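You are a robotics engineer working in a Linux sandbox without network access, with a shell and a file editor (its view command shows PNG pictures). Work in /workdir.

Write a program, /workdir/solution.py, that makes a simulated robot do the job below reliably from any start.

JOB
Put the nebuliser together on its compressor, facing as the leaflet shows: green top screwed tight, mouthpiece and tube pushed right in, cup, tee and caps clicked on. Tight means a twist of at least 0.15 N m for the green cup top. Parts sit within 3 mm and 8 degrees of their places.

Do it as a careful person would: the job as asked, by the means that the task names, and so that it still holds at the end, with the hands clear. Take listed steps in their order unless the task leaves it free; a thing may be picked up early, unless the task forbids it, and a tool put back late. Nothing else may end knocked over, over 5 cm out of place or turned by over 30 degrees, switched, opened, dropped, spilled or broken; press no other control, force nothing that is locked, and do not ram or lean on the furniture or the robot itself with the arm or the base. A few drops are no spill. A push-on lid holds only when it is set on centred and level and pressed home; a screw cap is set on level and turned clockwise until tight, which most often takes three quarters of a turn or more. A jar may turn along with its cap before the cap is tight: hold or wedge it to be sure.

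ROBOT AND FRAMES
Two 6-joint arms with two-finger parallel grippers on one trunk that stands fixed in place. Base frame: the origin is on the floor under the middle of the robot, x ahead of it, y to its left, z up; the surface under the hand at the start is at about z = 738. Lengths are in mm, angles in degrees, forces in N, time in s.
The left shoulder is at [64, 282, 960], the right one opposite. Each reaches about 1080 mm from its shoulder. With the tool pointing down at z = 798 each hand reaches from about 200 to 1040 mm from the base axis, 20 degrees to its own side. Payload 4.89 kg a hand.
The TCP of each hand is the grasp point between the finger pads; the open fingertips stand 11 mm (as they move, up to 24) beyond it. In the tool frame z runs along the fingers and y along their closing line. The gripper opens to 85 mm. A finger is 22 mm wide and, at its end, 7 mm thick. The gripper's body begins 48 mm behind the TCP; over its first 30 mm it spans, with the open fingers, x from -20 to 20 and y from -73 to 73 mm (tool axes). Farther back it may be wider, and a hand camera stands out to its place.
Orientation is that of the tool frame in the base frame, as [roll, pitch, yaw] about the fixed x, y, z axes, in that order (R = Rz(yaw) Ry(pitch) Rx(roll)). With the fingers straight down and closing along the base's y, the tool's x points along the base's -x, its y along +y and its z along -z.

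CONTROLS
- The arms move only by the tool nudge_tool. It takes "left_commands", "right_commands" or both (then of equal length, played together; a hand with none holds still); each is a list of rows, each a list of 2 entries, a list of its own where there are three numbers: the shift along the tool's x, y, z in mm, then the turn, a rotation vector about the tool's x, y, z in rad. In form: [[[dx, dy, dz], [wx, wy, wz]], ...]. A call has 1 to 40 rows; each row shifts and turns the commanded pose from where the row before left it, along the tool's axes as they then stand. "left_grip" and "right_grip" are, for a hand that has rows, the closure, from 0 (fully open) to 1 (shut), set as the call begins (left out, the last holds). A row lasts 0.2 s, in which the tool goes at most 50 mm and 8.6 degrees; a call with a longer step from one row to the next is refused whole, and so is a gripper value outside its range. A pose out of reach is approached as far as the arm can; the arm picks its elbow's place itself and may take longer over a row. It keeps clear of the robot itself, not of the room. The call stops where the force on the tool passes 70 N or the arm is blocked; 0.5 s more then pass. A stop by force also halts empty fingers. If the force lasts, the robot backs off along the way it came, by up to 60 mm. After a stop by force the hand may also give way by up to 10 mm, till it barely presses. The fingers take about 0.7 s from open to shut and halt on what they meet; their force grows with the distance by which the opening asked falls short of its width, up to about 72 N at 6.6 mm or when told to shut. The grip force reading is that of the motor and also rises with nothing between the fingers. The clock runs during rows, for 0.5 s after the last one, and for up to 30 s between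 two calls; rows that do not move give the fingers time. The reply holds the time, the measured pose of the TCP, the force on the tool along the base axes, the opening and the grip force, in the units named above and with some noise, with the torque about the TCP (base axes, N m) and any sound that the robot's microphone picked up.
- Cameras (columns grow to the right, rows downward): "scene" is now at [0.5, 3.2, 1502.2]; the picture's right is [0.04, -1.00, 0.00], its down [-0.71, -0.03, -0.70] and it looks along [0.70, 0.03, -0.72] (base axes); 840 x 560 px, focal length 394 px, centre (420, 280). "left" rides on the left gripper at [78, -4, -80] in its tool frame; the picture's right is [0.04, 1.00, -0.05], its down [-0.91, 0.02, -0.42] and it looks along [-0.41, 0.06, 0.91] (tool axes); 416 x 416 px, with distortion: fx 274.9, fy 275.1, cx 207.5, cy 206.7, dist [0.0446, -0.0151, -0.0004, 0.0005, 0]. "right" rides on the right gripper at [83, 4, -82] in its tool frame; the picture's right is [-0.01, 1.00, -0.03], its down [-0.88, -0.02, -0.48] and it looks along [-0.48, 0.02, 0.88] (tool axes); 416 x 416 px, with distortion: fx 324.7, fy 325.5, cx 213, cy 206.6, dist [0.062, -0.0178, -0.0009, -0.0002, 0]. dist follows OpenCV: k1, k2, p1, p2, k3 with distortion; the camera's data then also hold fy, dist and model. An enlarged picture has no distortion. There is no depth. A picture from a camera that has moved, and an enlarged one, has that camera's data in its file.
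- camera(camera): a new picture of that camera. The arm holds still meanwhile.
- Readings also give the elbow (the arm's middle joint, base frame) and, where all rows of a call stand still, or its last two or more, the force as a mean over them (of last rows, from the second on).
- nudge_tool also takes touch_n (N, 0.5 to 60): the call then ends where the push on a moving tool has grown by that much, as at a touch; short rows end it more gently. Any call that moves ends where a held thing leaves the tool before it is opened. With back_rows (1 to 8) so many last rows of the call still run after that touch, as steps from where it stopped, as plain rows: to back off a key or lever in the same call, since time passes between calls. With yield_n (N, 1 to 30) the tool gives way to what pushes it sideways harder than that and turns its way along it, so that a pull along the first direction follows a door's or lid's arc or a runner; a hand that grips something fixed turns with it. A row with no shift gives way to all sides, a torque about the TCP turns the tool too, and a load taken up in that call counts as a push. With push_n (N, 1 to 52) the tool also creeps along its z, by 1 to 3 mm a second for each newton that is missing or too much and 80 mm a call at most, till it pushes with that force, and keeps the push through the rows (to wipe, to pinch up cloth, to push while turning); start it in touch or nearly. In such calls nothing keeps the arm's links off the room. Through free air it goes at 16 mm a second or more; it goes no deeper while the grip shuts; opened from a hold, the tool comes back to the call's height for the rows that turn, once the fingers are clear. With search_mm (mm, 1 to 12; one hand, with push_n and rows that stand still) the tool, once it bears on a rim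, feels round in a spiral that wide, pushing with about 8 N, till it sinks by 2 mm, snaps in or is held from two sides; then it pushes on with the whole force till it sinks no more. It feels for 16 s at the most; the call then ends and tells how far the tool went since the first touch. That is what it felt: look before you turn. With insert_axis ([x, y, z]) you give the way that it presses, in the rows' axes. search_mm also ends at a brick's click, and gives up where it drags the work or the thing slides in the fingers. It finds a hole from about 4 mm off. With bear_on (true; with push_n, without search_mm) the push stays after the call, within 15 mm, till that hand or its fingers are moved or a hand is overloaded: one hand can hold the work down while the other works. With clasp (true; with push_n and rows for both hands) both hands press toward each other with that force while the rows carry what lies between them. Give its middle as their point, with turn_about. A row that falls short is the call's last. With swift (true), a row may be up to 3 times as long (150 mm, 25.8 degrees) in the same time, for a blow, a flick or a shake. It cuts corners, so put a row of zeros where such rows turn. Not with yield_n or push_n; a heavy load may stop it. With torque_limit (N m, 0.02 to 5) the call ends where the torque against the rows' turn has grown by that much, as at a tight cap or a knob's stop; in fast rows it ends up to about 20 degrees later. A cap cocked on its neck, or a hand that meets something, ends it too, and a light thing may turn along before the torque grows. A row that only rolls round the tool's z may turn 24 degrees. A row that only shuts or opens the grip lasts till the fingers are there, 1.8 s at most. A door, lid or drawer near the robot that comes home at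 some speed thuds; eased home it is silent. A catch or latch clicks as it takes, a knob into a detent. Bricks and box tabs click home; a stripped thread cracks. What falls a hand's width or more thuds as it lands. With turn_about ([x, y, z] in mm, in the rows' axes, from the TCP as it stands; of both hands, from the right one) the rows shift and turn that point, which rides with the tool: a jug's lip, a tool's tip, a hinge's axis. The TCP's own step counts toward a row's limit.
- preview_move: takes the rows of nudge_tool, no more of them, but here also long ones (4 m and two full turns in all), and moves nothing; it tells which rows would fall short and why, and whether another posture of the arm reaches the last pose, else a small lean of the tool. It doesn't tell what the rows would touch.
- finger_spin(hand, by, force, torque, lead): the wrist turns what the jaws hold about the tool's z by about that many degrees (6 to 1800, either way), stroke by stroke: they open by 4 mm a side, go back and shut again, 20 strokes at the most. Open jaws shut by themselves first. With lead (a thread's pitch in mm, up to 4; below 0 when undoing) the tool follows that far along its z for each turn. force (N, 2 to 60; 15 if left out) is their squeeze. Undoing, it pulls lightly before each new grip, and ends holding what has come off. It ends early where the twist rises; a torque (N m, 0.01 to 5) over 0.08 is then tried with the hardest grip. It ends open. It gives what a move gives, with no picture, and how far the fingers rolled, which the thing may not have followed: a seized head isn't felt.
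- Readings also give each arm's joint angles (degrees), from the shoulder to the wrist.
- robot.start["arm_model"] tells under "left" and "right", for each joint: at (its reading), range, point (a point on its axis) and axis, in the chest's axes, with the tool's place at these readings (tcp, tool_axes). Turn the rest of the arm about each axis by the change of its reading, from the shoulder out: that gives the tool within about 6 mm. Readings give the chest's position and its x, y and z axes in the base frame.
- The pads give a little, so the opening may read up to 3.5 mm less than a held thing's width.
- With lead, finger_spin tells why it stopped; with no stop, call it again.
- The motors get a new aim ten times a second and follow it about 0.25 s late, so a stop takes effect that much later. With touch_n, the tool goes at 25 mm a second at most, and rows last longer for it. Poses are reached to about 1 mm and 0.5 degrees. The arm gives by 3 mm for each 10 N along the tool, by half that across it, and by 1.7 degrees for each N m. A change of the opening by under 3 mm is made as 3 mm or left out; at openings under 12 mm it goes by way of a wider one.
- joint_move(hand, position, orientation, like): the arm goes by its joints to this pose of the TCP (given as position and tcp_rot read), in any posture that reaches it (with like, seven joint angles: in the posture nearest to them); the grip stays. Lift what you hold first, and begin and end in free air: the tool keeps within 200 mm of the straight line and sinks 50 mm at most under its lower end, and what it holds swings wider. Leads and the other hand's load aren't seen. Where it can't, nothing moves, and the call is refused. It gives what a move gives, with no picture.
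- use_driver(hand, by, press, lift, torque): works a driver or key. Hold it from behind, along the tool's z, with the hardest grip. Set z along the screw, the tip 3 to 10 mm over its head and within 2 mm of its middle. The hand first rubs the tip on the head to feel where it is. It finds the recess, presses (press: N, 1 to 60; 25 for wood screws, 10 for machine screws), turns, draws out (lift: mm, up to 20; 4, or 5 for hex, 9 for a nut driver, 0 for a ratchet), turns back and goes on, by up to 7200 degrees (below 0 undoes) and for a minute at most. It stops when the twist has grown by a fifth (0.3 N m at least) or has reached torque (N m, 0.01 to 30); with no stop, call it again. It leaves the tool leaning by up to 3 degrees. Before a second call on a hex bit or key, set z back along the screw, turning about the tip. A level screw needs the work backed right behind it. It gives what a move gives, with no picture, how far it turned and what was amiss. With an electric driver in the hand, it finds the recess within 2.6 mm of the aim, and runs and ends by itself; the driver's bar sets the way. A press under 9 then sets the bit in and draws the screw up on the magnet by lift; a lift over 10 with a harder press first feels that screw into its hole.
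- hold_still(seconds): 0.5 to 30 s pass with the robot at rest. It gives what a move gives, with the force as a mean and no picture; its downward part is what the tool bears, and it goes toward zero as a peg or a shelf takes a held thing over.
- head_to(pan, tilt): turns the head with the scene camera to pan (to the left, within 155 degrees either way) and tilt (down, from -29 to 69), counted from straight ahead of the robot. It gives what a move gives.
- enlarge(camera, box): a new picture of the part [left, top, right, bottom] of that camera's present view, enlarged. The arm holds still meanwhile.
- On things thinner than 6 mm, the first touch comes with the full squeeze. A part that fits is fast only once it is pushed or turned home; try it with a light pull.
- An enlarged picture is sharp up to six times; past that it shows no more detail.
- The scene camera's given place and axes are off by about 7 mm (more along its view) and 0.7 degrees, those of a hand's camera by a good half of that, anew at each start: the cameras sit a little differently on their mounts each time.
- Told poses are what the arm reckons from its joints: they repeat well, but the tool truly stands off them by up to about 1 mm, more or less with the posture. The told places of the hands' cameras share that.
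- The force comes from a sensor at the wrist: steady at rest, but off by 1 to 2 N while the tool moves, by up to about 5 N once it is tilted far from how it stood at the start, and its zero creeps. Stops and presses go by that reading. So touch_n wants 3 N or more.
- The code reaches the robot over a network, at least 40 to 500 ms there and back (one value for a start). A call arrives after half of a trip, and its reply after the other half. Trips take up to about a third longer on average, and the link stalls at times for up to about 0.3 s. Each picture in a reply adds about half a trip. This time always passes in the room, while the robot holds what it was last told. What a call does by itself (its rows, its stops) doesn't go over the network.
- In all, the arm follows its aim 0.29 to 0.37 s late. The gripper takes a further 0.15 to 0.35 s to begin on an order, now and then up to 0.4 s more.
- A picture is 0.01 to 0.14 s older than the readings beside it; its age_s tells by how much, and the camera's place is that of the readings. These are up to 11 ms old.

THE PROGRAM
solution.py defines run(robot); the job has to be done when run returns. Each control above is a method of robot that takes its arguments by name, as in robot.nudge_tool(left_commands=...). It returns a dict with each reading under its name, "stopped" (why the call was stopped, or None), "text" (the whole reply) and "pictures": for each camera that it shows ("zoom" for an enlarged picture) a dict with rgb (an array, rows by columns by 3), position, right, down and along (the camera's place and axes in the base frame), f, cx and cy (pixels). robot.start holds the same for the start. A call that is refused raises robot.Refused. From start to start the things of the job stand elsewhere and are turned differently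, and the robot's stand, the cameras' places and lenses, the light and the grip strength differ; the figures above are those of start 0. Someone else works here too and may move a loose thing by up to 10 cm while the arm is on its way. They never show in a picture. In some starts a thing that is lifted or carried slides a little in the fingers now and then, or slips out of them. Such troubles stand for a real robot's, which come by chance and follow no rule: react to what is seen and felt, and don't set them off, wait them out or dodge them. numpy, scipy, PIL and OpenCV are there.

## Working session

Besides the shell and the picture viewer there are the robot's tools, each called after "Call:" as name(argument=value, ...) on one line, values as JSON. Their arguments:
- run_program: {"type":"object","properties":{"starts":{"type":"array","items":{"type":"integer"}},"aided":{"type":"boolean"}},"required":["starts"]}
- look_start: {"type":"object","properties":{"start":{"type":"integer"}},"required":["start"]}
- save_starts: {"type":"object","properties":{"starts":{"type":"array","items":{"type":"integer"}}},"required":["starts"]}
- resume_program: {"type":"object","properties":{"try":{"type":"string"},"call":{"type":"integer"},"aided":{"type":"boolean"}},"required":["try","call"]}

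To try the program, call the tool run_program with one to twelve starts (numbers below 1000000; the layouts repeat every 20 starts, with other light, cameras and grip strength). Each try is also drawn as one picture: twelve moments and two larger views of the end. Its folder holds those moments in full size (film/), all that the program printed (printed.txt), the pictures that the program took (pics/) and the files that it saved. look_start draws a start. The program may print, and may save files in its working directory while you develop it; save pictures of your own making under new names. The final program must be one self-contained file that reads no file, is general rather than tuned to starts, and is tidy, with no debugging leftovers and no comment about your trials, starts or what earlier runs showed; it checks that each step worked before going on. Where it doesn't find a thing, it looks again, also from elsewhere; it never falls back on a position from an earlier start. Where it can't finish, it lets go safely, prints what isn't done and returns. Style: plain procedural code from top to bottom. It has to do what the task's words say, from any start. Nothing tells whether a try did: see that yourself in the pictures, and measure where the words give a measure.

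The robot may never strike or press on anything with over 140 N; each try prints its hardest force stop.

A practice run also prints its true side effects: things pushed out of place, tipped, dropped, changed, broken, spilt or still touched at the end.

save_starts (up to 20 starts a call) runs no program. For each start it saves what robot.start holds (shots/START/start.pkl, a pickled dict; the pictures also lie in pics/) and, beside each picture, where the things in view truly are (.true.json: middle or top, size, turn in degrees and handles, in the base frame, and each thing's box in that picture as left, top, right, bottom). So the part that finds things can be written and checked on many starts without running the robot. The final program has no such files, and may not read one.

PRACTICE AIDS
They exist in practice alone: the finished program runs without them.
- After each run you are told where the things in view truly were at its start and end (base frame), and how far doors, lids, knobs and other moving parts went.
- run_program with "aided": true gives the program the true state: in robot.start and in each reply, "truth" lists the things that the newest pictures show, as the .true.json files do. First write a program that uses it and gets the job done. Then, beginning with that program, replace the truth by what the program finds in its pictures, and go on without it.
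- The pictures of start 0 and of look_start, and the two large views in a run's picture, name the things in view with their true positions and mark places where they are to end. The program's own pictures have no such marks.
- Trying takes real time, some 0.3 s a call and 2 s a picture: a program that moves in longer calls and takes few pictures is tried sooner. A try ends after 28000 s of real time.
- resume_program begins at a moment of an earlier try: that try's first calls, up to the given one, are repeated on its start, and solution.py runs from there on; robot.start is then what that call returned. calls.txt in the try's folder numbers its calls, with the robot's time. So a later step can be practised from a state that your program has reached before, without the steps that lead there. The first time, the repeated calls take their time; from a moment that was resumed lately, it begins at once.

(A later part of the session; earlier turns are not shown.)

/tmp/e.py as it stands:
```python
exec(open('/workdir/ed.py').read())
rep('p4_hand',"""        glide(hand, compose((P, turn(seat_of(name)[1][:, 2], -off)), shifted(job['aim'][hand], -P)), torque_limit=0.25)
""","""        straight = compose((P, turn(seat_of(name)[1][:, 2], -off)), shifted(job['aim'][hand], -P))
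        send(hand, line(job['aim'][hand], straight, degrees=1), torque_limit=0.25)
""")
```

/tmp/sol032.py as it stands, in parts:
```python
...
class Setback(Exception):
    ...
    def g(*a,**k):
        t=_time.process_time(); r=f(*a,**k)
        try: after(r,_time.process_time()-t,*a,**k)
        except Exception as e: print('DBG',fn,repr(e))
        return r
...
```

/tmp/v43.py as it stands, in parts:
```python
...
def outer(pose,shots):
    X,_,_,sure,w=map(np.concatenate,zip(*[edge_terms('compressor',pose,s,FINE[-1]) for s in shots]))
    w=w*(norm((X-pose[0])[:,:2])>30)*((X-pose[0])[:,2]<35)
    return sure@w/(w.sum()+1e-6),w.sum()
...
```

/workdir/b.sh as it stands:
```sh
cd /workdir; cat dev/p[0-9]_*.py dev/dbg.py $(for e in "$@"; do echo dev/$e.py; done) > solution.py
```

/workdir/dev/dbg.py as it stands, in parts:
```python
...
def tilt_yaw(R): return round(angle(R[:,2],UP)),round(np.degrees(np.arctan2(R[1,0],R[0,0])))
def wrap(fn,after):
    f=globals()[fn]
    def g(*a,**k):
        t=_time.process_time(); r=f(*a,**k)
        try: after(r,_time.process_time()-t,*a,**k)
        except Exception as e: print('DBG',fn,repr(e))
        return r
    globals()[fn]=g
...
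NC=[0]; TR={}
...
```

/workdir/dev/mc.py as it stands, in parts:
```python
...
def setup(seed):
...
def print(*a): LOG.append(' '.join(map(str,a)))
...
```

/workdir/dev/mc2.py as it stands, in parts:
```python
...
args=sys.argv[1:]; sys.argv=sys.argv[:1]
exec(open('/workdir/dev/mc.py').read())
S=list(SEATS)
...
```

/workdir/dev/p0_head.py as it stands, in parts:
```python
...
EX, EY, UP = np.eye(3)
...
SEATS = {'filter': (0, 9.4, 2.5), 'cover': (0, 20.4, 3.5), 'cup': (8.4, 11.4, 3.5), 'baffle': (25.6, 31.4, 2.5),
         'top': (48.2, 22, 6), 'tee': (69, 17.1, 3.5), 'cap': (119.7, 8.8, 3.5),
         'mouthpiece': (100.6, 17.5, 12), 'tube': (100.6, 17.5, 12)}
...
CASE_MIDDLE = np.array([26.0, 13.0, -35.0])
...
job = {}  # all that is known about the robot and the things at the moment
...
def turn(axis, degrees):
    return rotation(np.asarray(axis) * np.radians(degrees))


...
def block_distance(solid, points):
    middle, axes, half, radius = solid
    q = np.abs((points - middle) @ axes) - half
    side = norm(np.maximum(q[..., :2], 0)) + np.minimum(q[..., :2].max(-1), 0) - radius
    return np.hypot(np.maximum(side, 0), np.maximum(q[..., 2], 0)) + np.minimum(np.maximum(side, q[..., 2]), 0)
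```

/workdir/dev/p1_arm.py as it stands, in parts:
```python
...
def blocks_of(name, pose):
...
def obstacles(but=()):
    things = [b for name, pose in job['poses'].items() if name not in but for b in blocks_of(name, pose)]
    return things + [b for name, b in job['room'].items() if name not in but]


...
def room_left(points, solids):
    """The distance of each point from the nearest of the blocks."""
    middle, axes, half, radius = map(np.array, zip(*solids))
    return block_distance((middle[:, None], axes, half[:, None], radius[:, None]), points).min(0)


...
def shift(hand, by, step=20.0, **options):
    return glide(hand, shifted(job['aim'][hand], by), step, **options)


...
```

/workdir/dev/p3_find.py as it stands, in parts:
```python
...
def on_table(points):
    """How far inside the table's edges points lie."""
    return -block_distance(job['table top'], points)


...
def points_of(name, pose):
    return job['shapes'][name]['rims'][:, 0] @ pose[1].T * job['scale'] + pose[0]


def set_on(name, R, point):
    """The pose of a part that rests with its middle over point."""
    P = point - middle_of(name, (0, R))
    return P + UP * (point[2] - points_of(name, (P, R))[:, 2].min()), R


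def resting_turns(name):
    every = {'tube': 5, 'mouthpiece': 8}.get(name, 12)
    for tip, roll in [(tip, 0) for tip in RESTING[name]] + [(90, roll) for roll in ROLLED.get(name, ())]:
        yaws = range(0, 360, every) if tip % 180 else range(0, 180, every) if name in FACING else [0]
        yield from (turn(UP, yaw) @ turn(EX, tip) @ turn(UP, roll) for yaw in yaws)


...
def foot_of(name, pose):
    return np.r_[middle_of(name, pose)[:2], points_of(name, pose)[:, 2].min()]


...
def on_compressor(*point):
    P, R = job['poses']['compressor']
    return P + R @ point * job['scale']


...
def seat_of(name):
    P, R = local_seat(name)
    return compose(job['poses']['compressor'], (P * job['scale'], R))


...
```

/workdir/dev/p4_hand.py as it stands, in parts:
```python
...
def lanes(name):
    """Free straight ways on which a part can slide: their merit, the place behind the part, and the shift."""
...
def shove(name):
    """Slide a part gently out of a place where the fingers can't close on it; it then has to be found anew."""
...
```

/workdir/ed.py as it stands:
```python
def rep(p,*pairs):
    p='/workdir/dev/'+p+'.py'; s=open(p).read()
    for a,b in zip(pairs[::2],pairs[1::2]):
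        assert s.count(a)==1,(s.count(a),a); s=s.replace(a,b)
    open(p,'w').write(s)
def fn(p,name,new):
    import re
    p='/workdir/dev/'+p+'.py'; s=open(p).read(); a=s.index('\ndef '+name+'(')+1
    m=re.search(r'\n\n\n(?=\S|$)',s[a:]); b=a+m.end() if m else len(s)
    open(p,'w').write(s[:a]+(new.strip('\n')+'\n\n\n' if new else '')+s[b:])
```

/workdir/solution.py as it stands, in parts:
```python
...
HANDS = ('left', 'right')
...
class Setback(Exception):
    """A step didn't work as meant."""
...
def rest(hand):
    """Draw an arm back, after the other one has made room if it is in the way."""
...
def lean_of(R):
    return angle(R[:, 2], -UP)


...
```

```bash
cd /workdir && grep -l "no hand can get at" runs/*/printed.txt 2>/dev/null; cat runs/056_start535/printed.txt | head -40; grep -n "left the tool" runs/056_start535/calls.txt | head; wc -l runs/056_start535/calls.txt; cat dev/mc.py | head -80; nproc
```

```text
runs/022_start119/printed.txt
runs/056_start535/printed.txt
tee: the tee is not where it was
tee: no clear way for the left hand
tee: the tee slid in the fingers
mouthpiece: the mouthpiece slipped out of the fingers
mouthpiece: no hand can get at the mouthpiece
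mouthpiece: no hand can get at the mouthpiece
mouthpiece: no hand can get at the mouthpiece
mouthpiece: no hand can get at the mouthpiece
mouthpiece: no hand can get at the mouthpiece
mouthpiece: no hand can get at the mouthpiece
mouthpiece: no hand can get at the mouthpiece
mouthpiece: no hand can get at the mouthpiece
mouthpiece: no hand can get at the mouthpiece
Not done: mouthpiece, tube, last check of the top
1131 runs/056_start535/calls.txt
# offline kinematic Monte Carlo of planner + routes: python dev/mc.py first last [v]
import os; os.environ['OMP_NUM_THREADS']='1'; os.environ['OPENBLAS_NUM_THREADS']='1'
import pickle,json,time,sys,glob,traceback
for f in 'p0_head p1_arm p2_fit p3_find p4_hand p5_run'.split(): exec(compile(open(f'/workdir/dev/{f}.py').read(),f,'exec'))
np.set_printoptions(precision=2,suppress=True,linewidth=170)
class Fake:
    class Refused(Exception): pass
FILES=sorted(glob.glob('/workdir/runs/026_*/job_filter.pkl')+glob.glob('/workdir/runs/028_start21*/job_filter.pkl'))
GAP={}; TRUE={}; LOG=[]
def reading(h,n): return np.array(GAP[h]) if n=='finger_gap' else np.zeros(7 if n=='joint angles' else 3)
def tool_pose(h): return job['aim'][h] if 'aim' in job else (np.array(job['robot'].start[h+'_position']),pointing_down())
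def send(h,poses,**o):
    for p in poses[-1:]:
        if posture(h,p) is None and apart(p,job['aim'][h])>1: LOG.append('(reach in %s)'%'<'.join(f.name for f in traceback.extract_stack()[-2:-5:-1]))
    job['aim'][h]=poses[-1]
    if h+'_grip' in o: GAP[h]=FULL_GAP*(1-o[h+'_grip'])
    return {'stopped':None}
def in_reach(h,p): return True
def fit(name,pose,*a,**k): return pose,0.8
def close_up(h,point,width): return {'told':compose(tool_pose(h),job['mount'][h]),'balls':np.zeros((0,4))}
def follow_compressor(s): pass
def advance(h,goal,*a): job['aim'][h]=goal; job['clicks due']=0 if not job['held'][h] else job['clicks due']; return 0
def close_on(h,n,g,w): send(h,[g]); GAP[h]=w; tare(h)
def screw(h,a): pass
def tighten(h,n): return True
def recognise(name,shots,point,reach): TRUE[name]=job['poses'].get(name,TRUE[name]); return TRUE[name],0.8
def survey():
    for h in HANDS:
        if job['held'][h]: put_aside(h)
    for h in HANDS: rest(h)
    for n in SEATS:
        if n not in job['poses']: job['poses'][n]=TRUE[n]
def free(n,pose):
    if n=='compressor':
        b=blocks_of(n,pose)[0]; pts=b[0]+np.array([(x,y,z) for x in np.linspace(-1,1,13) for y in np.linspace(-1,1,9) for z in(-.9,-.5,0,1)])*CASE_HALF*job['scale']@b[1].T
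    else: pts=points_of(n,pose)[::5]
    m,A,h,_=job['room']['leaflet']; q=(pts-m)@A
    if ((q[:,0]>0)&(abs(q[:,1])<h[1]+30)).any(): return False
    return room_left(pts,obstacles((n,'table'))).min()>20 and on_table(pts).min()>40 and pts[:,0].min()>360 and pts[:,0].max()<975 and abs(pts[:,1]).max()<490
def setup(seed):
    rng=np.random.default_rng(seed); f=FILES[seed%20]
    r=Fake(); r.start=pickle.load(open(f'/workdir/shots/{seed%20}/start.pkl','rb')); GAP.update(left=85,right=85); begin(r)
    job.update(pickle.load(open(f,'rb'))); job['done']=[]; job['aim']={h:resting_pose(h) for h in HANDS}; job['clicks due']=0
    m,A,h,_=job['room']['leaflet']; job['room']['leaflet']=block(m+A[:,2]*18,A,[4,235,180])  # LEAFLET
    job['poses']['filter']=np.array([rng.uniform(480,950),rng.uniform(-300,380),job['table']]),np.eye(3)
    for n in ['filter','compressor']+list(SEATS)+['compressor']:
        P,R=job['poses'][n]
        if n in SIDEWAYS and rng.random()<.4: continue
        for k in range(200):
            d=np.r_[rng.uniform(-1,1,2)*(50 if n=='compressor' else 90+k),0]; Y=turn(UP,rng.uniform(0,360))
            if n=='compressor': m=on_compressor(*CASE_MIDDLE); pose=(m+d+Y@(P-m),Y@R)
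            else: pose=set_on(n,Y@R,np.r_[middle_of(n,(P,R))[:2],job['table']]+d)
            if free(n,pose): job['poses'][n]=pose; break
    TRUE.clear(); TRUE.update(job['poses']); LOG.clear()
_print=print
def print(*a): LOG.append(' '.join(map(str,a)))
def trial(seed,until=None):
    setup(seed)
    for n in SEATS:
        if not examine(n,foot_of(n,job['poses'][n]),18): LOG.append('UNSEEN '+n)
    for step in [*SEATS,'last']:
        if step==until: return
        if not persevere(step): return 'FAIL '+step
    for h in HANDS: rest(h)
    return 'ok'
if __name__=='__main__' and len(sys.argv)>2:
    for seed in (range(int(sys.argv[1]),int(sys.argv[2])) if sys.argv[1]!='-' else map(int,sys.argv[2:])):
        t=time.time()
        try: res=trial(seed)
        except Exception as e: res='CRASH '+traceback.format_exc()[-400:]
        from itertools import groupby
        _print(seed,res,'%.0fs'%(time.time()-t),'; '.join('%s x%d'%(k,len(list(g))) for k,g in groupby(LOG)),flush=True)
2
```

```bash
cd /workdir && sed -n 250,460p dev/p3_find.py
```

```text
    maps = [edge_maps(shot, point, int(reach + size_of(name)[0] + 25)) for shot in shots]
    steps = np.arange(-reach, reach + 1, 1.5)
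    offsets = np.stack(np.meshgrid(steps, steps, (0, 4)[:len(shots)]), -1).reshape(-1, 3)
    guesses = []
    for R in resting_turns(name):
        P, score = set_on(name, R, point)[0], 0
        for shot, (strength, corner, per_mm) in zip(shots, maps):
            X, T, weight = (a[::2] for a in outline(job['shapes'][name], (camera_pose(shot)[0] - P) @ R / job['scale']))
            X = X @ R.T * job['scale'] + P
            along = project(shot, X + T @ R.T) - project(shot, X)
            direction = np.round(np.arctan2(along[:, 0], -along[:, 1]) * 8 / np.pi).astype(int) % 8
            stride = [1, strength.shape[2]]
            cells = np.round((project(shot, X) - corner) / per_mm).astype(int) @ stride + direction * strength[0].size
            moves = np.round((project(shot, point + offsets) - project(shot, point)) / per_mm).astype(int) @ stride
            score = score + strength.take(moves[:, None] + cells, mode='clip') @ weight / (weight.sum() + 10)
        guesses.append((score.max(), (P + offsets[score.argmax()], R)))
    fits = [fit(name, pose, shots, firm=np.full(6, 0.01) if len(shots) > 1 else LEVEL)
            for _, pose in sorted(guesses, key=lambda guess: -guess[0])[:3 * len(shots)]]
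    pose, share = max(fits, key=lambda result: result[1])
    return pose, share * colour_share(name, pose, shots)


def candidates(name, shot):
    """The places on the table where a picture has edges and the part's colour, the likeliest first."""
    length, radius = size_of(name)
    colour, seen = plan_view(shot, 14, grown(obstacles((name, 'rack', 'table', 'side wall', 'back wall')), 3))
    seen &= on_table(GRID) > 15
    edges = np.minimum(norm(np.concatenate(np.gradient(colour, axis=(0, 1)), -1)) / 0.1, 1) ** 2 * seen
    blur = 0.3 * np.sqrt(2 * radius * length) / CELL
    score = (ndimage.gaussian_filter(likeness(colour, name) * seen, blur)
             * np.minimum(ndimage.gaussian_filter(edges, blur), 0.5))
    for _ in range(6):
        point = GRID.reshape(-1, 3)[score.argmax()]
        if score.max() < 0.03:
            break
        score[norm(GRID - point) < length / 2 + 15] = 0
        yield point + UP * job['table']


def two_views(hand, point, width, lean=0):
    rest(OTHER[hand])
    first = look_from(hand, point, width, -50, lean, 190)
    return [first, look_from(hand, point, width, 45, lean, 190, [first])]


def foot_of(name, pose):
    return np.r_[middle_of(name, pose)[:2], points_of(name, pose)[:, 2].min()]


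def straightened(name, pose):
    """A nearly upright pose made quite so."""
    axis = pose[1][:, 2]
    if abs(axis[2]) < 0.996:
        return pose
    R = swing(axis, UP * np.sign(axis[2])) @ pose[1]
    return middle_of(name, pose) - middle_of(name, (0, R)), R


def examine(name, point, reach):
    """Look closely for a part near point, and note its pose if it is there."""
    length, radius = size_of(name)
    for hand in (nearer_hand(point), OTHER[nearer_hand(point)]):
        with suppress(Setback):
            shots = two_views(hand, point + UP * 15, np.hypot(length, 2 * radius) + 2 * reach + 15)
            pose, share = recognise(name, shots, point, reach)
            if share > 0.57:
                job['poses'][name] = straightened(name, pose)
            return share > 0.57
    return False


def locate(name, shot):
    sightings = sorted((recognise(name, [shot], point, 12 + size_of(name)[0] / 4) for point in candidates(name, shot)),
                       key=lambda sighting: -sighting[1])
    return any(share > 0.25 and examine(name, foot_of(name, pose), 18) for pose, share in sightings[:3])


def find_rack(scene):
    a, b = RACK_HALF[:2] * job['scale']
    patches = [(2, 0, 0, a, b, 0), (-1, 0, 0, a + 10, b + 10, 0)]
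    colour, seen = plan_view(scene, 3)
    cells = np.where(likeness(colour, 'rack') > 0.3, 1, -1) * seen * (on_table(GRID) > 30)
    (P, R), match = place_pattern(cells, patches, range(0, 180, 2), 0)
    if match < 0.25:
        return
    shots = two_views(nearer_hand(P), P, 220)
    guesses = [(P + UP * lift, R @ turn(UP, yaw)) for yaw, lift in ((0, 0), (180, 0), (0, RACK_HEIGHT - 3))]
    spreads = (12, 12, 8, 8, 5, 5, 3, 2, 1, 0.7, 0.5)
    (P, R), _ = max((fit('rack', pose, shots, spreads, LEVEL) for pose in guesses), key=lambda result: result[1])
    job['poses']['rack'] = (P + UP * 3, R @ turn(EX, 180)) if P[2] > job['table'] + 5 else (P, R)


def take_stock(scene):
    """Find each loose part, or make sure that it still lies where it did."""
    missing = []
    for name in (name for name in COLOURS if name in SEATS and name not in job['done']):
        if name in job['poses']:
            point = foot_of(name, job['poses'][name])
            if started(name) or recognise(name, [scene], point, 20)[1] > 0.55 or examine(name, point, 18):
                continue
            del job['poses'][name]
        if not locate(name, scene):
            missing.append(name)
    for point in lookouts():
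        if missing:
            with suppress(Setback):
                shot = wide_view(point)
                missing = [name for name in missing if not locate(name, shot)]
    for name in missing:
        examine(name, on_compressor(*CASE_MIDDLE[:2], 0), 85)


def on_compressor(*point):
    P, R = job['poses']['compressor']
    return P + R @ point * job['scale']


def move_compressor(pose):
    """Note a new pose of the compressor, and move what sits on it along."""
    for name in [name for name in SEATS if started(name)]:
        job['poses'][name] = compose(pose, compose(inverse(job['poses']['compressor']), job['poses'][name]))
    job['poses']['compressor'] = pose


def faces_so(pose, shots, low, high):
    """Whether all that stands out from the round tower between two heights lies as this compressor pose has it."""
    terms = [edge_terms('compressor', pose, shot, FINE[-1]) for shot in shots]
    X, _, _, sure, weight = map(np.concatenate, zip(*terms))
    x, y, z = (X - pose[0]).T
    weight = weight * (np.hypot(x, y) > 30) * (z > low) * (z < high)
    return sure @ weight + 10 > (0.47 if job['fussy'] else 0.3) * weight.sum()


def follow_compressor(shots, guesses=()):
    """Measure the compressor anew, together with what sits on it, near its last pose or one of the guesses.

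    A push into the tee can swing it against the case, so from then on it will do if one of the two is followed.
    """
    job['shapes']['compressor'] = make_shape('compressor', [name for name in SEATS if started(name)])
    fits = [fit('compressor', guess, shots, spreads, LEVEL) for guess in (job['poses']['compressor'], *guesses)
            for spreads in (FINE, (3, 3, 2, 2) + FINE, COARSE)]
    pose, share = max(fits, key=lambda result: result[1])
    by_tee = started('mouthpiece') and not guesses and faces_so(pose, shots, 70, 130)
    job['in place'] = share > 0.45 and (by_tee or faces_so(pose, shots, -5, 35))
    if not job['in place']:
        raise Setback('the compressor is not where it was')
    move_compressor(pose)


def either_way(pose):
    """A pose of the compressor, and the one with its case turned end for end; parts on it hide the marks that tell."""
    P, R = pose
    return [pose, (P + R @ (CASE_MIDDLE * [2, 2, 0]) * job['scale'], R @ turn(UP, 180))]


def check_compressor(scene):
    """See that the compressor stands where it did, and else find it anew, from too high to touch what sits on it."""
    point = on_compressor(20, 10, 30)
    if job['in place']:
        with suppress(Setback):
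            follow_compressor([look_from(nearer_hand(point), point, 220, 0, -10, 330)])
    if not job['in place']:
        guesses = either_way(search_compressor(scene))
        point = (guesses[0][0] + guesses[1][0]) / 2 + UP * 30
        hand = nearer_hand(point)
        rest(OTHER[hand])
        with suppress(Setback):
            guesses += either_way(spot_compressor(look_from(hand, point, 420, 0, -20, 360)))
        follow_compressor([look_from(hand, point, 230, yaw, -15, 340) for yaw in (-60, 60)], guesses)


def compressor_view(hand):
    """A picture of the compressor past the part that this hand holds."""
    shot = close_up(hand, on_compressor(25, 20, 25) if 'tee' not in job['done'] else on_compressor(10, 8, 70), 210)
    return dict(shot, balls=np.vstack([shot['balls'], load_balls(hand, tool_pose(hand))]))


def seat_of(name):
    P, R = local_seat(name)
    return compose(job['poses']['compressor'], (P * job['scale'], R))


def on_seat(name, pose):
    P, R = compose(inverse(seat_of(name)), pose)
    in_line = norm(P[:2]) < 4 and angle(R[:, 2], UP) < (20 if name in SIDEWAYS else 9)
    return in_line and -12 < P[2] < SEATS[name][1] - 2


def started(name):
    """Whether a part sits on its seat, at least part of the way."""
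    return name in job['done'] or name in job['poses'] and on_seat(name, job['poses'][name])


def seat_views(name):
    point = middle_of(name, seat_of(name))
    return two_views(min(HANDS, key=lambda hand: norm(job['aim'][hand][0] - point)), point, 200, 10)


def check_seat(name):
    """Measure a part anew that was left on its seat, or look there for one that has got lost."""
    home, axes = seat_of(name)
    _, R = job['poses'].setdefault(name, (home, axes))
    shots = seat_views(name)
    fits = [fit(name, (home + axes[:, 2] * short, R), shots, spreads)
            for short in np.arange(0, SEATS[name][1], 5) for spreads in (FINE, COARSE)]
    pose, share = max(fits, key=lambda result: result[1])
    job['poses'][name] = straightened(name, pose)
    if share * colour_share(name, pose, shots) < (0.45 if started(name) else 0.6):
        del job['poses'][name]
```

```bash
cd /workdir && sed -i 's/^def survey():/def survey(step):/' dev/mc.py && (timeout 550 python3 dev/mc2.py 0 100 > /tmp/m0.txt & timeout 550 python3 dev/mc2.py 100 200 > /tmp/m1.txt; wait); cat /tmp/m0.txt /tmp/m1.txt | grep -v "\['grip'\]"
```

```text
0 tube rack ['STUCK'] 6s
9 cap compressor ['shove 100 lean 40', 'grip'] 8s
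16 filter compressor ['shove 20 lean 20', 'shove 20 lean 40', 'shove 20 lean 40', 'shove 20 lean 40'] 24s
17 top compressor ['shove 60 lean 40', 'grip'] 6s
20 filter compressor ['shove 20 lean 40', 'STUCK'] 10s
22 tube compressor ['STUCK'] 9s
24 cap compressor ['shove 100 lean 20', 'grip'] 8s
26 mouthpiece compressor ['shove 120 lean 0', 'grip'] 15s
29 top compressor ['shove 60 lean 0', 'grip'] 7s
33 cap compressor ['shove 20 lean 40', 'STUCK'] 14s
36 cap compressor ['shove 100 lean 20', 'grip'] 9s
42 filter compressor ['shove 60 lean 20', 'grip'] 6s
50 filter compressor ['shove 40 lean 20', 'grip'] 6s
64 tube compressor ['shove 80 lean 40', 'grip'] 13s
65 tube compressor ['shove 20 lean 20', 'shove 20 lean 40', 'shove 100 lean 20', 'grip'] 28s
69 cap rack ['shove 20 lean 40', 'STUCK'] 13s
72 cover compressor ['STUCK'] 7s
74 filter compressor ['shove 100 lean 20', 'grip'] 9s
81 cap rack ['shove 100 lean 20', 'grip'] 5s
87 filter rack ['shove 60 lean 0', 'grip'] 9s
90 cover compressor ['shove 160 lean 40', 'grip'] 5s
96 cap compressor ['shove 20 lean 40', 'shove 20 lean 40', 'STUCK'] 22s
100 cover compressor ['shove 140 lean 20', 'grip'] 4s
103 mouthpiece compressor ['shove 100 lean 20', 'grip'] 18s
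106 baffle compressor ['shove 60 lean 0', 'grip'] 9s
108 mouthpiece compressor ['shove 20 lean 20', 'shove 20 lean 20', 'shove 20 lean 20', 'shove 20 lean 20'] 44s
113 baffle compressor ['shove 20 lean 40', 'grip'] 5s
119 baffle rack ['shove 20 lean 20', 'grip'] 18s
120 cap compressor ['shove 100 lean 40', 'grip'] 9s
135 filter compressor ['shove 80 lean 20', 'grip'] 5s
139 mouthpiece compressor ['shove 80 lean 20', 'grip'] 6s
142 baffle compressor ['shove 160 lean 0', 'grip'] 5s
147 baffle compressor ['shove 100 lean 20', 'grip'] 9s
155 cap compressor ['shove 160 lean 40', 'grip'] 4s
157 cap compressor ['shove 160 lean 20', 'grip'] 9s
167 top rack ['STUCK'] 5s
168 tube compressor ['shove 100 lean 40', 'grip'] 11s
171 cap compressor ['STUCK'] 7s
178 baffle compressor ['shove 40 lean 20', 'shove 40 lean 0', 'grip'] 13s
180 cap compressor ['STUCK'] 4s
182 top compressor ['shove 40 lean 0', 'grip'] 8s
183 baffle compressor ['shove 20 lean 0', 'shove 20 lean 0', 'shove 20 lean 20', 'STUCK'] 18s
186 mouthpiece compressor ['shove 20 lean 20', 'shove 20 lean 20', 'shove 20 lean 20', 'shove 20 lean 20'] 37s
188 baffle compressor ['shove 120 lean 20', 'grip'] 5s
193 filter compressor ['STUCK'] 6s
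196 baffle compressor ['shove 20 lean 20', 'shove 20 lean 20', 'shove 20 lean 20', 'shove 20 lean 20'] 26s
198 cap compressor ['shove 80 lean 40', 'grip'] 9s
199 cap compressor ['shove 140 lean 20', 'grip'] 8s
```

```bash
cd /workdir && cat > /tmp/m3.py <<'EOF'
import sys
seeds=list(map(int,sys.argv[1:])); sys.argv=sys.argv[:1]
exec(open('/workdir/dev/mc.py').read())
import matplotlib
EOF
python3 -c "import matplotlib" ; cat > /tmp/m3.py <<'EOF'
import sys
seeds=list(map(int,sys.argv[1:])); sys.argv=sys.argv[:1]
exec(open('/workdir/dev/mc.py').read())
S=list(SEATS); tiles=[]
for seed in seeds:
    setup(seed); rng=np.random.default_rng(seed+7)
    n=rng.choice(S+['tee','mouthpiece','tube']); n=str(n)
    job['done']=S[:S.index(n)]
    for d in job['done']: job['poses'][d]=seat_of(d)
    turns=list(resting_turns(n)); near='compressor' if rng.random()<.7 or 'rack' not in job['poses'] else 'rack'
    for k in range(5000):
        R=turns[rng.integers(len(turns))]
        c=on_compressor(*CASE_MIDDLE) if near=='compressor' else job['poses']['rack'][0]
        pose=set_on(n,R,np.r_[c[:2]+rng.uniform(-170,170,2),job['table']])
        if 0<room_left(points_of(n,pose),obstacles((n,'table'))).min()<5: break
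    job['poses'][n]=pose
    c=foot_of(n,pose); g=np.stack(np.meshgrid(np.arange(200,-200,-1.5),np.arange(200,-200,-1.5),8,indexing='ij'),-1)[:,:,0]+c
    im=np.full(g.shape[:2]+(3,),255,'u1')
    for b in obstacles((n,'table')): im[block_distance(b,g)<0]=(120,120,120)
    for b in blocks_of(n,pose): im[block_distance(b,g)<0]=(0,0,255)
    cv2.putText(im,'%d %s %d,%d'%(seed,n,c[0],c[1]),(3,14),0,.45,(255,0,0)); im[0]=0; im[:,0]=0
    tiles.append(im)
while len(tiles)%5: tiles.append(tiles[0]*0)
cv2.imwrite('/tmp/stuck.png',np.vstack([np.hstack(tiles[i:i+5]) for i in range(0,len(tiles),5)]))
EOF
python3 /tmp/m3.py 0 16 20 22 33 69 72 96 108 167 171 180 183 186 193 196
```

```text
Traceback (most recent call last):
  File "<string>", line 1, in <module>
    import matplotlib
ModuleNotFoundError: No module named 'matplotlib'
```

View /tmp/stuck.png

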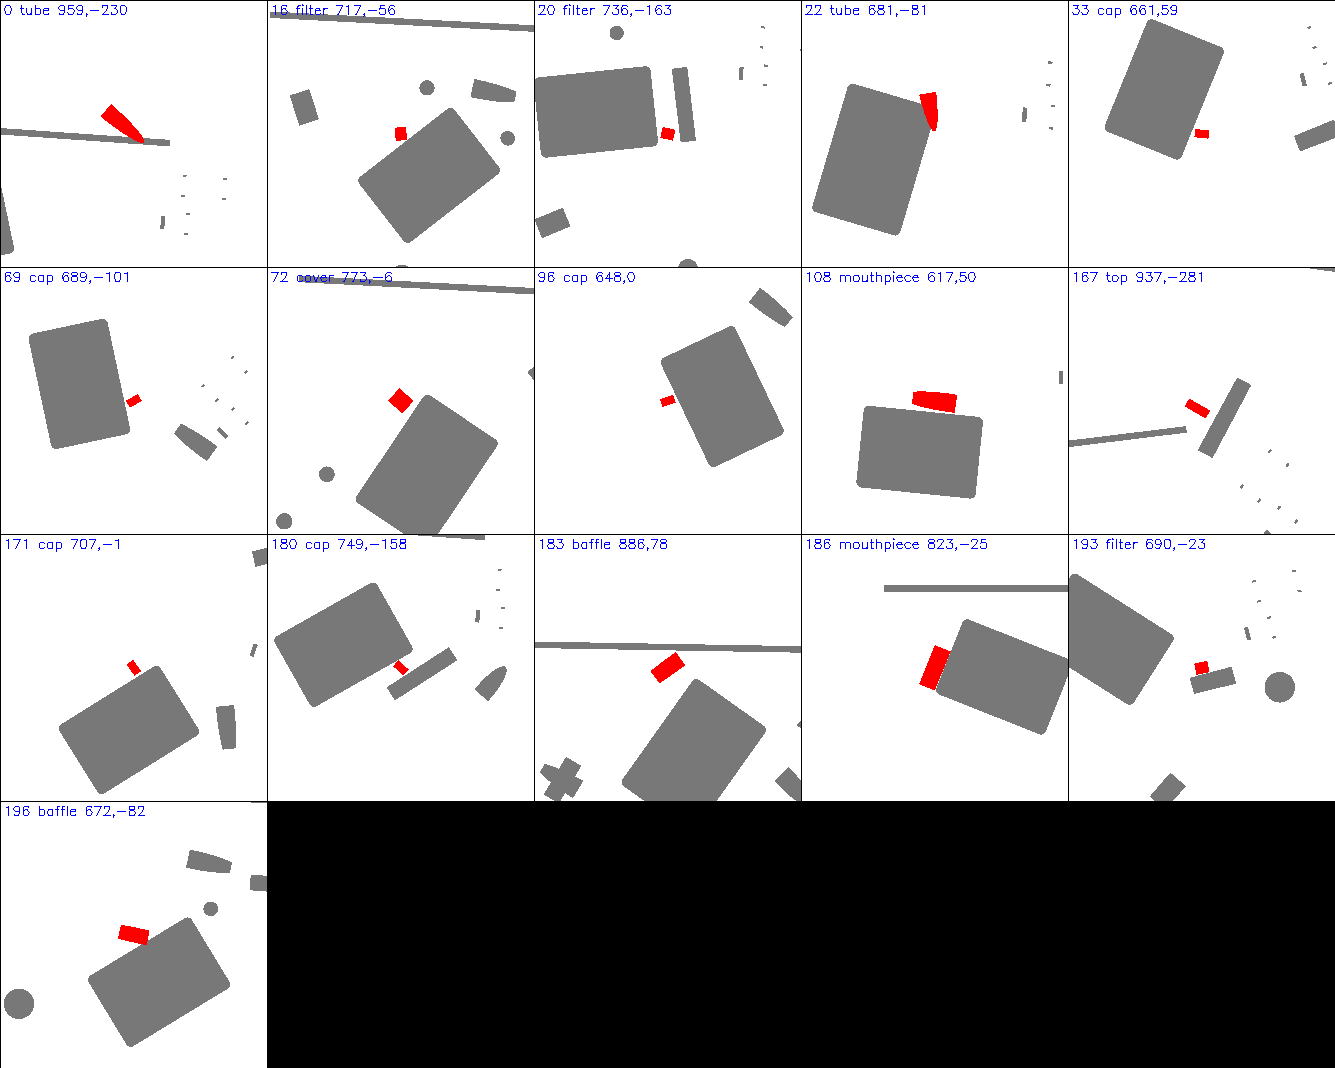

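```bash
cd /workdir && cat > /tmp/edit1.py <<'EOF'
exec(open('/workdir/ed.py').read())
fn('p4_hand','lanes','''def lanes(name):
    """Free straight ways on which a part can slide to more room: their merit, the place behind it, and the shift."""
    points, foot = points_of(name, job['poses'][name])[::4], foot_of(name, job['poses'][name])
    others = obstacles((name, 'table'))
    for heading in range(0, 360, 15):
        way = turn(UP, heading) @ job['poses']['compressor'][1][:, 0]
        for far in range(20, 170, 20):
            if room_left(points + way * far, others).min() < min(room_left(points, others).min() - 2, 0):
                break
            before, after = room_left(foot + UP * 10 + np.outer((0, far), way), others)
            if after > before + 3 and on_table(foot + way * far) > 100:
                yield min(after, 65) - 0.1 * far, foot + way * (((points - foot) @ way).min() - 22), way * far
''')
EOF
python3 /tmp/edit1.py && grep -n "def on_table" -A6 dev/p3_find.py; (timeout 550 python3 dev/mc2.py 0 100 > /tmp/m0.txt & timeout 550 python3 dev/mc2.py 100 200 > /tmp/m1.txt; wait); cat /tmp/m0.txt /tmp/m1.txt | grep -v "\['grip'\]" | awk '{print}' | grep -c "grip"; cat /tmp/m0.txt /tmp/m1.txt | grep -v "grip"; grep -n "time\|nudge" runs/056_start535/calls.txt | tail -3
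```

```text
37:def on_table(points):
38-    """How far inside the table's edges points lie."""
39-    return -block_distance(job['table top'], points)
40-
41-
42-def colour_at(shot, pixels):
43-    return sample(shot['log'], pixels) @ np.array([[1 / 3, 1, 0], [1 / 3, -1, -1], [1 / 3, 0, 1]], np.float32)
30
0 tube rack ['STUCK'] 6s
16 filter compressor ['STUCK'] 6s
20 filter compressor ['STUCK'] 4s
22 tube compressor ['STUCK'] 9s
33 cap compressor ['STUCK'] 7s
65 tube compressor ['STUCK'] 10s
69 cap rack ['STUCK'] 7s
72 cover compressor ['STUCK'] 7s
96 cap compressor ['STUCK'] 8s
108 mouthpiece compressor ['STUCK'] 11s
119 baffle rack ['STUCK'] 15s
167 top rack ['STUCK'] 5s
171 cap compressor ['STUCK'] 7s
180 cap compressor ['STUCK'] 4s
183 baffle compressor ['STUCK'] 5s
186 mouthpiece compressor ['STUCK'] 11s
193 filter compressor ['STUCK'] 6s
196 baffle compressor ['STUCK'] 8s
1126:1126 1329.1 s nudge_tool
1127:1127 1330.9 s nudge_tool
1131:1131 1337.6 s nudge_tool
```

```bash
cd /workdir && grep -n "def lanes" -A14 dev/p4_hand.py && cmp solution.py keep/final5.py && awk '{print $1,$2,$4}' runs/056_start535/calls.txt | sed -n '880,1135p' | grep -v "nudge_tool\|preview" | tr '\n' ';' ; ls runs/056_start535
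```

```text
168:def lanes(name):
169-    """Free straight ways on which a part can slide to more room: their merit, the place behind it, and the shift."""
170-    points, foot = points_of(name, job['poses'][name])[::4], foot_of(name, job['poses'][name])
171-    others = obstacles((name, 'table'))
172-    for heading in range(0, 360, 15):
173-        way = turn(UP, heading) @ job['poses']['compressor'][1][:, 0]
174-        for far in range(20, 170, 20):
175-            if room_left(points + way * far, others).min() < min(room_left(points, others).min() - 2, 0):
176-                break
177-            before, after = room_left(foot + UP * 10 + np.outer((0, far), way), others)
178-            if after > before + 3 and on_table(foot + way * far) > 100:
179-                yield min(after, 65) - 0.1 * far, foot + way * (((points - foot) @ way).min() - 22), way * far
180-
181-
182-def plan_shoving(name):
894 1037.9 enlarge;899 1042.6 enlarge;907 1056.2 enlarge;917 1068.0 enlarge;922 1073.9 enlarge;924 1075.2 enlarge;950 1102.9 enlarge;955 1107.6 enlarge;963 1122.4 enlarge;970 1131.8 enlarge;977 1139.8 camera;978 1140.1 enlarge;979 1140.4 enlarge;980 1140.6 enlarge;981 1140.9 enlarge;982 1141.1 enlarge;983 1141.4 enlarge;988 1145.7 enlarge;993 1151.6 enlarge;998 1156.3 enlarge;1003 1164.8 enlarge;1008 1169.7 enlarge;1012 1182.2 camera;1013 1182.4 enlarge;1014 1182.7 enlarge;1015 1183.0 enlarge;1016 1183.2 enlarge;1017 1183.5 enlarge;1018 1183.7 enlarge;1023 1188.1 enlarge;1027 1202.0 camera;1028 1202.3 enlarge;1029 1202.5 enlarge;1030 1202.8 enlarge;1031 1203.0 enlarge;1032 1203.3 enlarge;1033 1203.6 enlarge;1038 1207.6 enlarge;1042 1222.2 camera;1043 1222.5 enlarge;1044 1222.8 enlarge;1045 1223.0 enlarge;1046 1223.3 enlarge;1047 1223.6 enlarge;1048 1223.8 enlarge;1053 1228.1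 enlarge;1057 1241.8 camera;1058 1242.0 enlarge;1059 1242.3 enlarge;1060 1242.5 enlarge;1061 1242.8 enlarge;1062 1243.1 enlarge;1063 1243.3 enlarge;1068 1247.5 enlarge;1072 1261.6 camera;1073 1261.9 enlarge;1074 1262.1 enlarge;1075 1262.4 enlarge;1076 1262.6 enlarge;1077 1262.9 enlarge;1078 1263.1 enlarge;1083 1268.9 enlarge;1087 1283.4 camera;1088 1283.7 enlarge;1089 1284.0 enlarge;1090 1284.2 enlarge;1091 1284.5 enlarge;1092 1284.8 enlarge;1093 1285.0 enlarge;1098 1289.3 enlarge;1102 1303.2 camera;1103 1303.5 enlarge;1104 1303.7 enlarge;1105 1304.0 enlarge;1106 1304.2 enlarge;1107 1304.5 enlarge;1108 1304.7 enlarge;1113 1309.0 enlarge;1117 1323.7 camera;1118 1324.0 enlarge;1119 1324.2 enlarge;1120 1324.5 enlarge;1121 1324.8 enlarge;1122 1325.0 enlarge;1123 1325.3 enlarge;1128 1331.1 enlarge;calls.txt
film
film.png
pics
printed.txt
solution.py
```

```bash
cd /workdir && cat > dev/e33.py <<'EOF'

# every part is shoved once before it is taken, to see how each behaves
SHOVED=set(); _bring=bring
def bring(name):
    if name not in SHOVED:
        SHOVED.add(name)
        for hand in HANDS: rest(hand)
        was=job['poses'][name]
        shove(name)
        print('SHOVED',name,'from',foot_of(name,was).round(),tilt_yaw(was[1]))
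        raise Setback('forced shove')
    print('NOW',name,foot_of(name,job['poses'][name]).round(),tilt_yaw(job['poses'][name][1]))
    return _bring(name)
wrap('plan_shoving',lambda r,t,n:print('SHOVE',n,NC[0],r[0],'by',(r[2][0]-r[1][0]).round(),'lean %.0f'%lean_of(r[1][1]),'%.1fs'%t))
EOF
sh b.sh e33 && python3 -c "import ast;ast.parse(open('solution.py').read())"
```

```text
(no output)
```

Call:
run_program(starts=[535,503,511])

```text
start 535: the program ran to its end; ended at 1953 s after 1697 calls; force stops 0; side effects: none; picture: runs/057_start535/film.png
truly, at the start (base frame, mm): nebuliser compressor middle [618.0, -19.0, 791.0], turned -173.0 degrees; felt filter middle [765.0, 177.0, 758.0], turned -111.0 degrees; blue jet baffle middle [468.0, 196.0, 769.0], turned -157.0 degrees; mouthpiece middle [668.0, -278.0, 764.0], turned -21.0 degrees; ribbed tube middle [831.0, -278.0, 760.0], turned -179.0 degrees; filter cover middle [722.0, -114.0, 759.0], turned 19.0 degrees; nebuliser cup middle [504.0, 294.0, 766.0], turned 41.0 degrees; green cup top middle [382.0, 226.0, 766.0], turned -40.0 degrees; white tee piece middle [553.0, 162.0, 761.0], turned -119.0 degrees; orange valve cap middle [460.0, -132.0, 754.0], turned 95.0 degrees; drying rack middle [700.0, -231.0, 756.0], turned -82.0 degrees; nebuliser leaflet middle [916.0, 142.0, 878.0], turned -93.0 degrees
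truly, at the end (base frame, mm): nebuliser compressor middle [614.0, -18.0, 791.0], turned -174.0 degrees; felt filter middle [560.0, -56.0, 824.0], turned -136.0 degrees; blue jet baffle middle [636.0, -11.0, 860.0], turned -169.0 degrees; mouthpiece middle [681.0, -7.0, 911.0], turned -175.0 degrees; ribbed tube middle [568.0, -18.0, 911.0], turned -174.0 degrees; filter cover middle [560.0, -56.0, 826.0], turned 5.0 degrees; nebuliser cup middle [637.0, -11.0, 846.0], turned -54.0 degrees; green cup top middle [637.0, -11.0, 878.0], turned 176.0 degrees; white tee piece middle [637.0, -11.0, 909.0], turned -175.0 degrees; orange valve cap middle [636.0, -11.0, 934.0], turned 99.0 degrees
filter: forced shove
cover: forced shove
cup: forced shove
cup: the cup slipped out of the fingers
baffle: forced shove
top: forced shove
tee: forced shove
cap: forced shove
mouthpiece: forced shove
mouthpiece: the mouthpiece is not right home
tube: forced shove
The nebuliser is put together.

start 503: the program ran to its end; ended at 1944 s after 1701 calls; force stops 0; side effects: none; picture: runs/057_start503/film.png
truly, at the start (base frame, mm): nebuliser compressor middle [709.0, 54.0, 792.0], turned 107.0 degrees; felt filter middle [762.0, 352.0, 755.0], turned 63.0 degrees; blue jet baffle middle [483.0, 100.0, 768.0], turned -85.0 degrees; mouthpiece middle [708.0, -112.0, 757.0], turned -135.0 degrees; ribbed tube middle [878.0, -236.0, 758.0], turned 106.0 degrees; filter cover middle [670.0, 412.0, 757.0], turned -89.0 degrees; nebuliser cup middle [435.0, 212.0, 765.0], turned 16.0 degrees; green cup top middle [686.0, 279.0, 764.0], turned 96.0 degrees; white tee piece middle [797.0, 293.0, 759.0], turned -102.0 degrees; orange valve cap middle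 [559.0, 122.0, 751.0], turned 7.0 degrees; drying rack middle [685.0, -220.0, 753.0], turned -57.0 degrees
truly, at the end (base frame, mm): nebuliser compressor middle [711.0, 55.0, 792.0], turned 106.0 degrees; felt filter middle [659.0, 107.0, 829.0], turned 32.0 degrees; blue jet baffle middle [722.0, 31.0, 869.0], turned -83.0 degrees; mouthpiece middle [735.0, -16.0, 925.0], turned 105.0 degrees; ribbed tube middle [702.0, 105.0, 925.0], turned 105.0 degrees; filter cover middle [659.0, 107.0, 831.0], turned -77.0 degrees; nebuliser cup middle [722.0, 32.0, 853.0], turned -7.0 degrees; green cup top middle [722.0, 32.0, 889.0], turned -57.0 degrees; white tee piece middle [722.0, 32.0, 922.0], turned -75.0 degrees; orange valve cap middle [722.0, 32.0, 951.0], turned 8.0 degrees
filter: forced shove
cover: forced shove
cup: forced shove
baffle: forced shove
top: forced shove
tee: forced shove
cap: forced shove
mouthpiece: forced shove
mouthpiece: the mouthpiece is not right home
tube: forced shove
The nebuliser is put together.

start 511: the program ran to its end; ended at 1657 s after 1486 calls; force stops 0; side effects: none; picture: runs/057_start511/film.png
truly, at the start (base frame, mm): nebuliser compressor middle [600.0, 13.0, 790.0], turned -7.0 degrees; felt filter middle [610.0, 186.0, 756.0], turned -69.0 degrees; blue jet baffle middle [720.0, 185.0, 768.0], turned -146.0 degrees; mouthpiece middle [629.0, -147.0, 759.0], turned -109.0 degrees; ribbed tube middle [894.0, -259.0, 759.0], turned -111.0 degrees; filter cover middle [722.0, -115.0, 758.0], turned -93.0 degrees; nebuliser cup middle [564.0, 378.0, 765.0], turned -165.0 degrees; green cup top middle [504.0, -157.0, 765.0], turned -4.0 degrees; white tee piece middle [812.0,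 176.0, 760.0], turned -127.0 degrees; orange valve cap middle [738.0, 232.0, 753.0], turned -156.0 degrees; drying rack middle [742.0, -244.0, 754.0], turned -109.0 degrees
truly, at the end (base frame, mm): nebuliser compressor middle [595.0, 14.0, 790.0], turned -7.0 degrees; felt filter middle [657.0, 40.0, 824.0], turned -70.0 degrees; blue jet baffle middle [571.0, 12.0, 860.0], turned -170.0 degrees; mouthpiece middle [526.0, 18.0, 911.0], turned -8.0 degrees; ribbed tube middle [640.0, 4.0, 911.0], turned -7.0 degrees; filter cover middle [657.0, 40.0, 826.0], turned -6.0 degrees; nebuliser cup middle [571.0, 12.0, 846.0], turned 75.0 degrees; green cup top middle [571.0, 12.0, 879.0], turned 133.0 degrees; white tee piece middle [571.0, 12.0, 909.0], turned 172.0 degrees; orange valve cap middle [571.0, 12.0, 935.0], turned -177.0 degrees
filter: forced shove
cover: forced shove
cup: forced shove
baffle: forced shove
top: forced shove
tee: forced shove
cap: forced shove
mouthpiece: forced shove
tube: forced shove
The nebuliser is put together.
```

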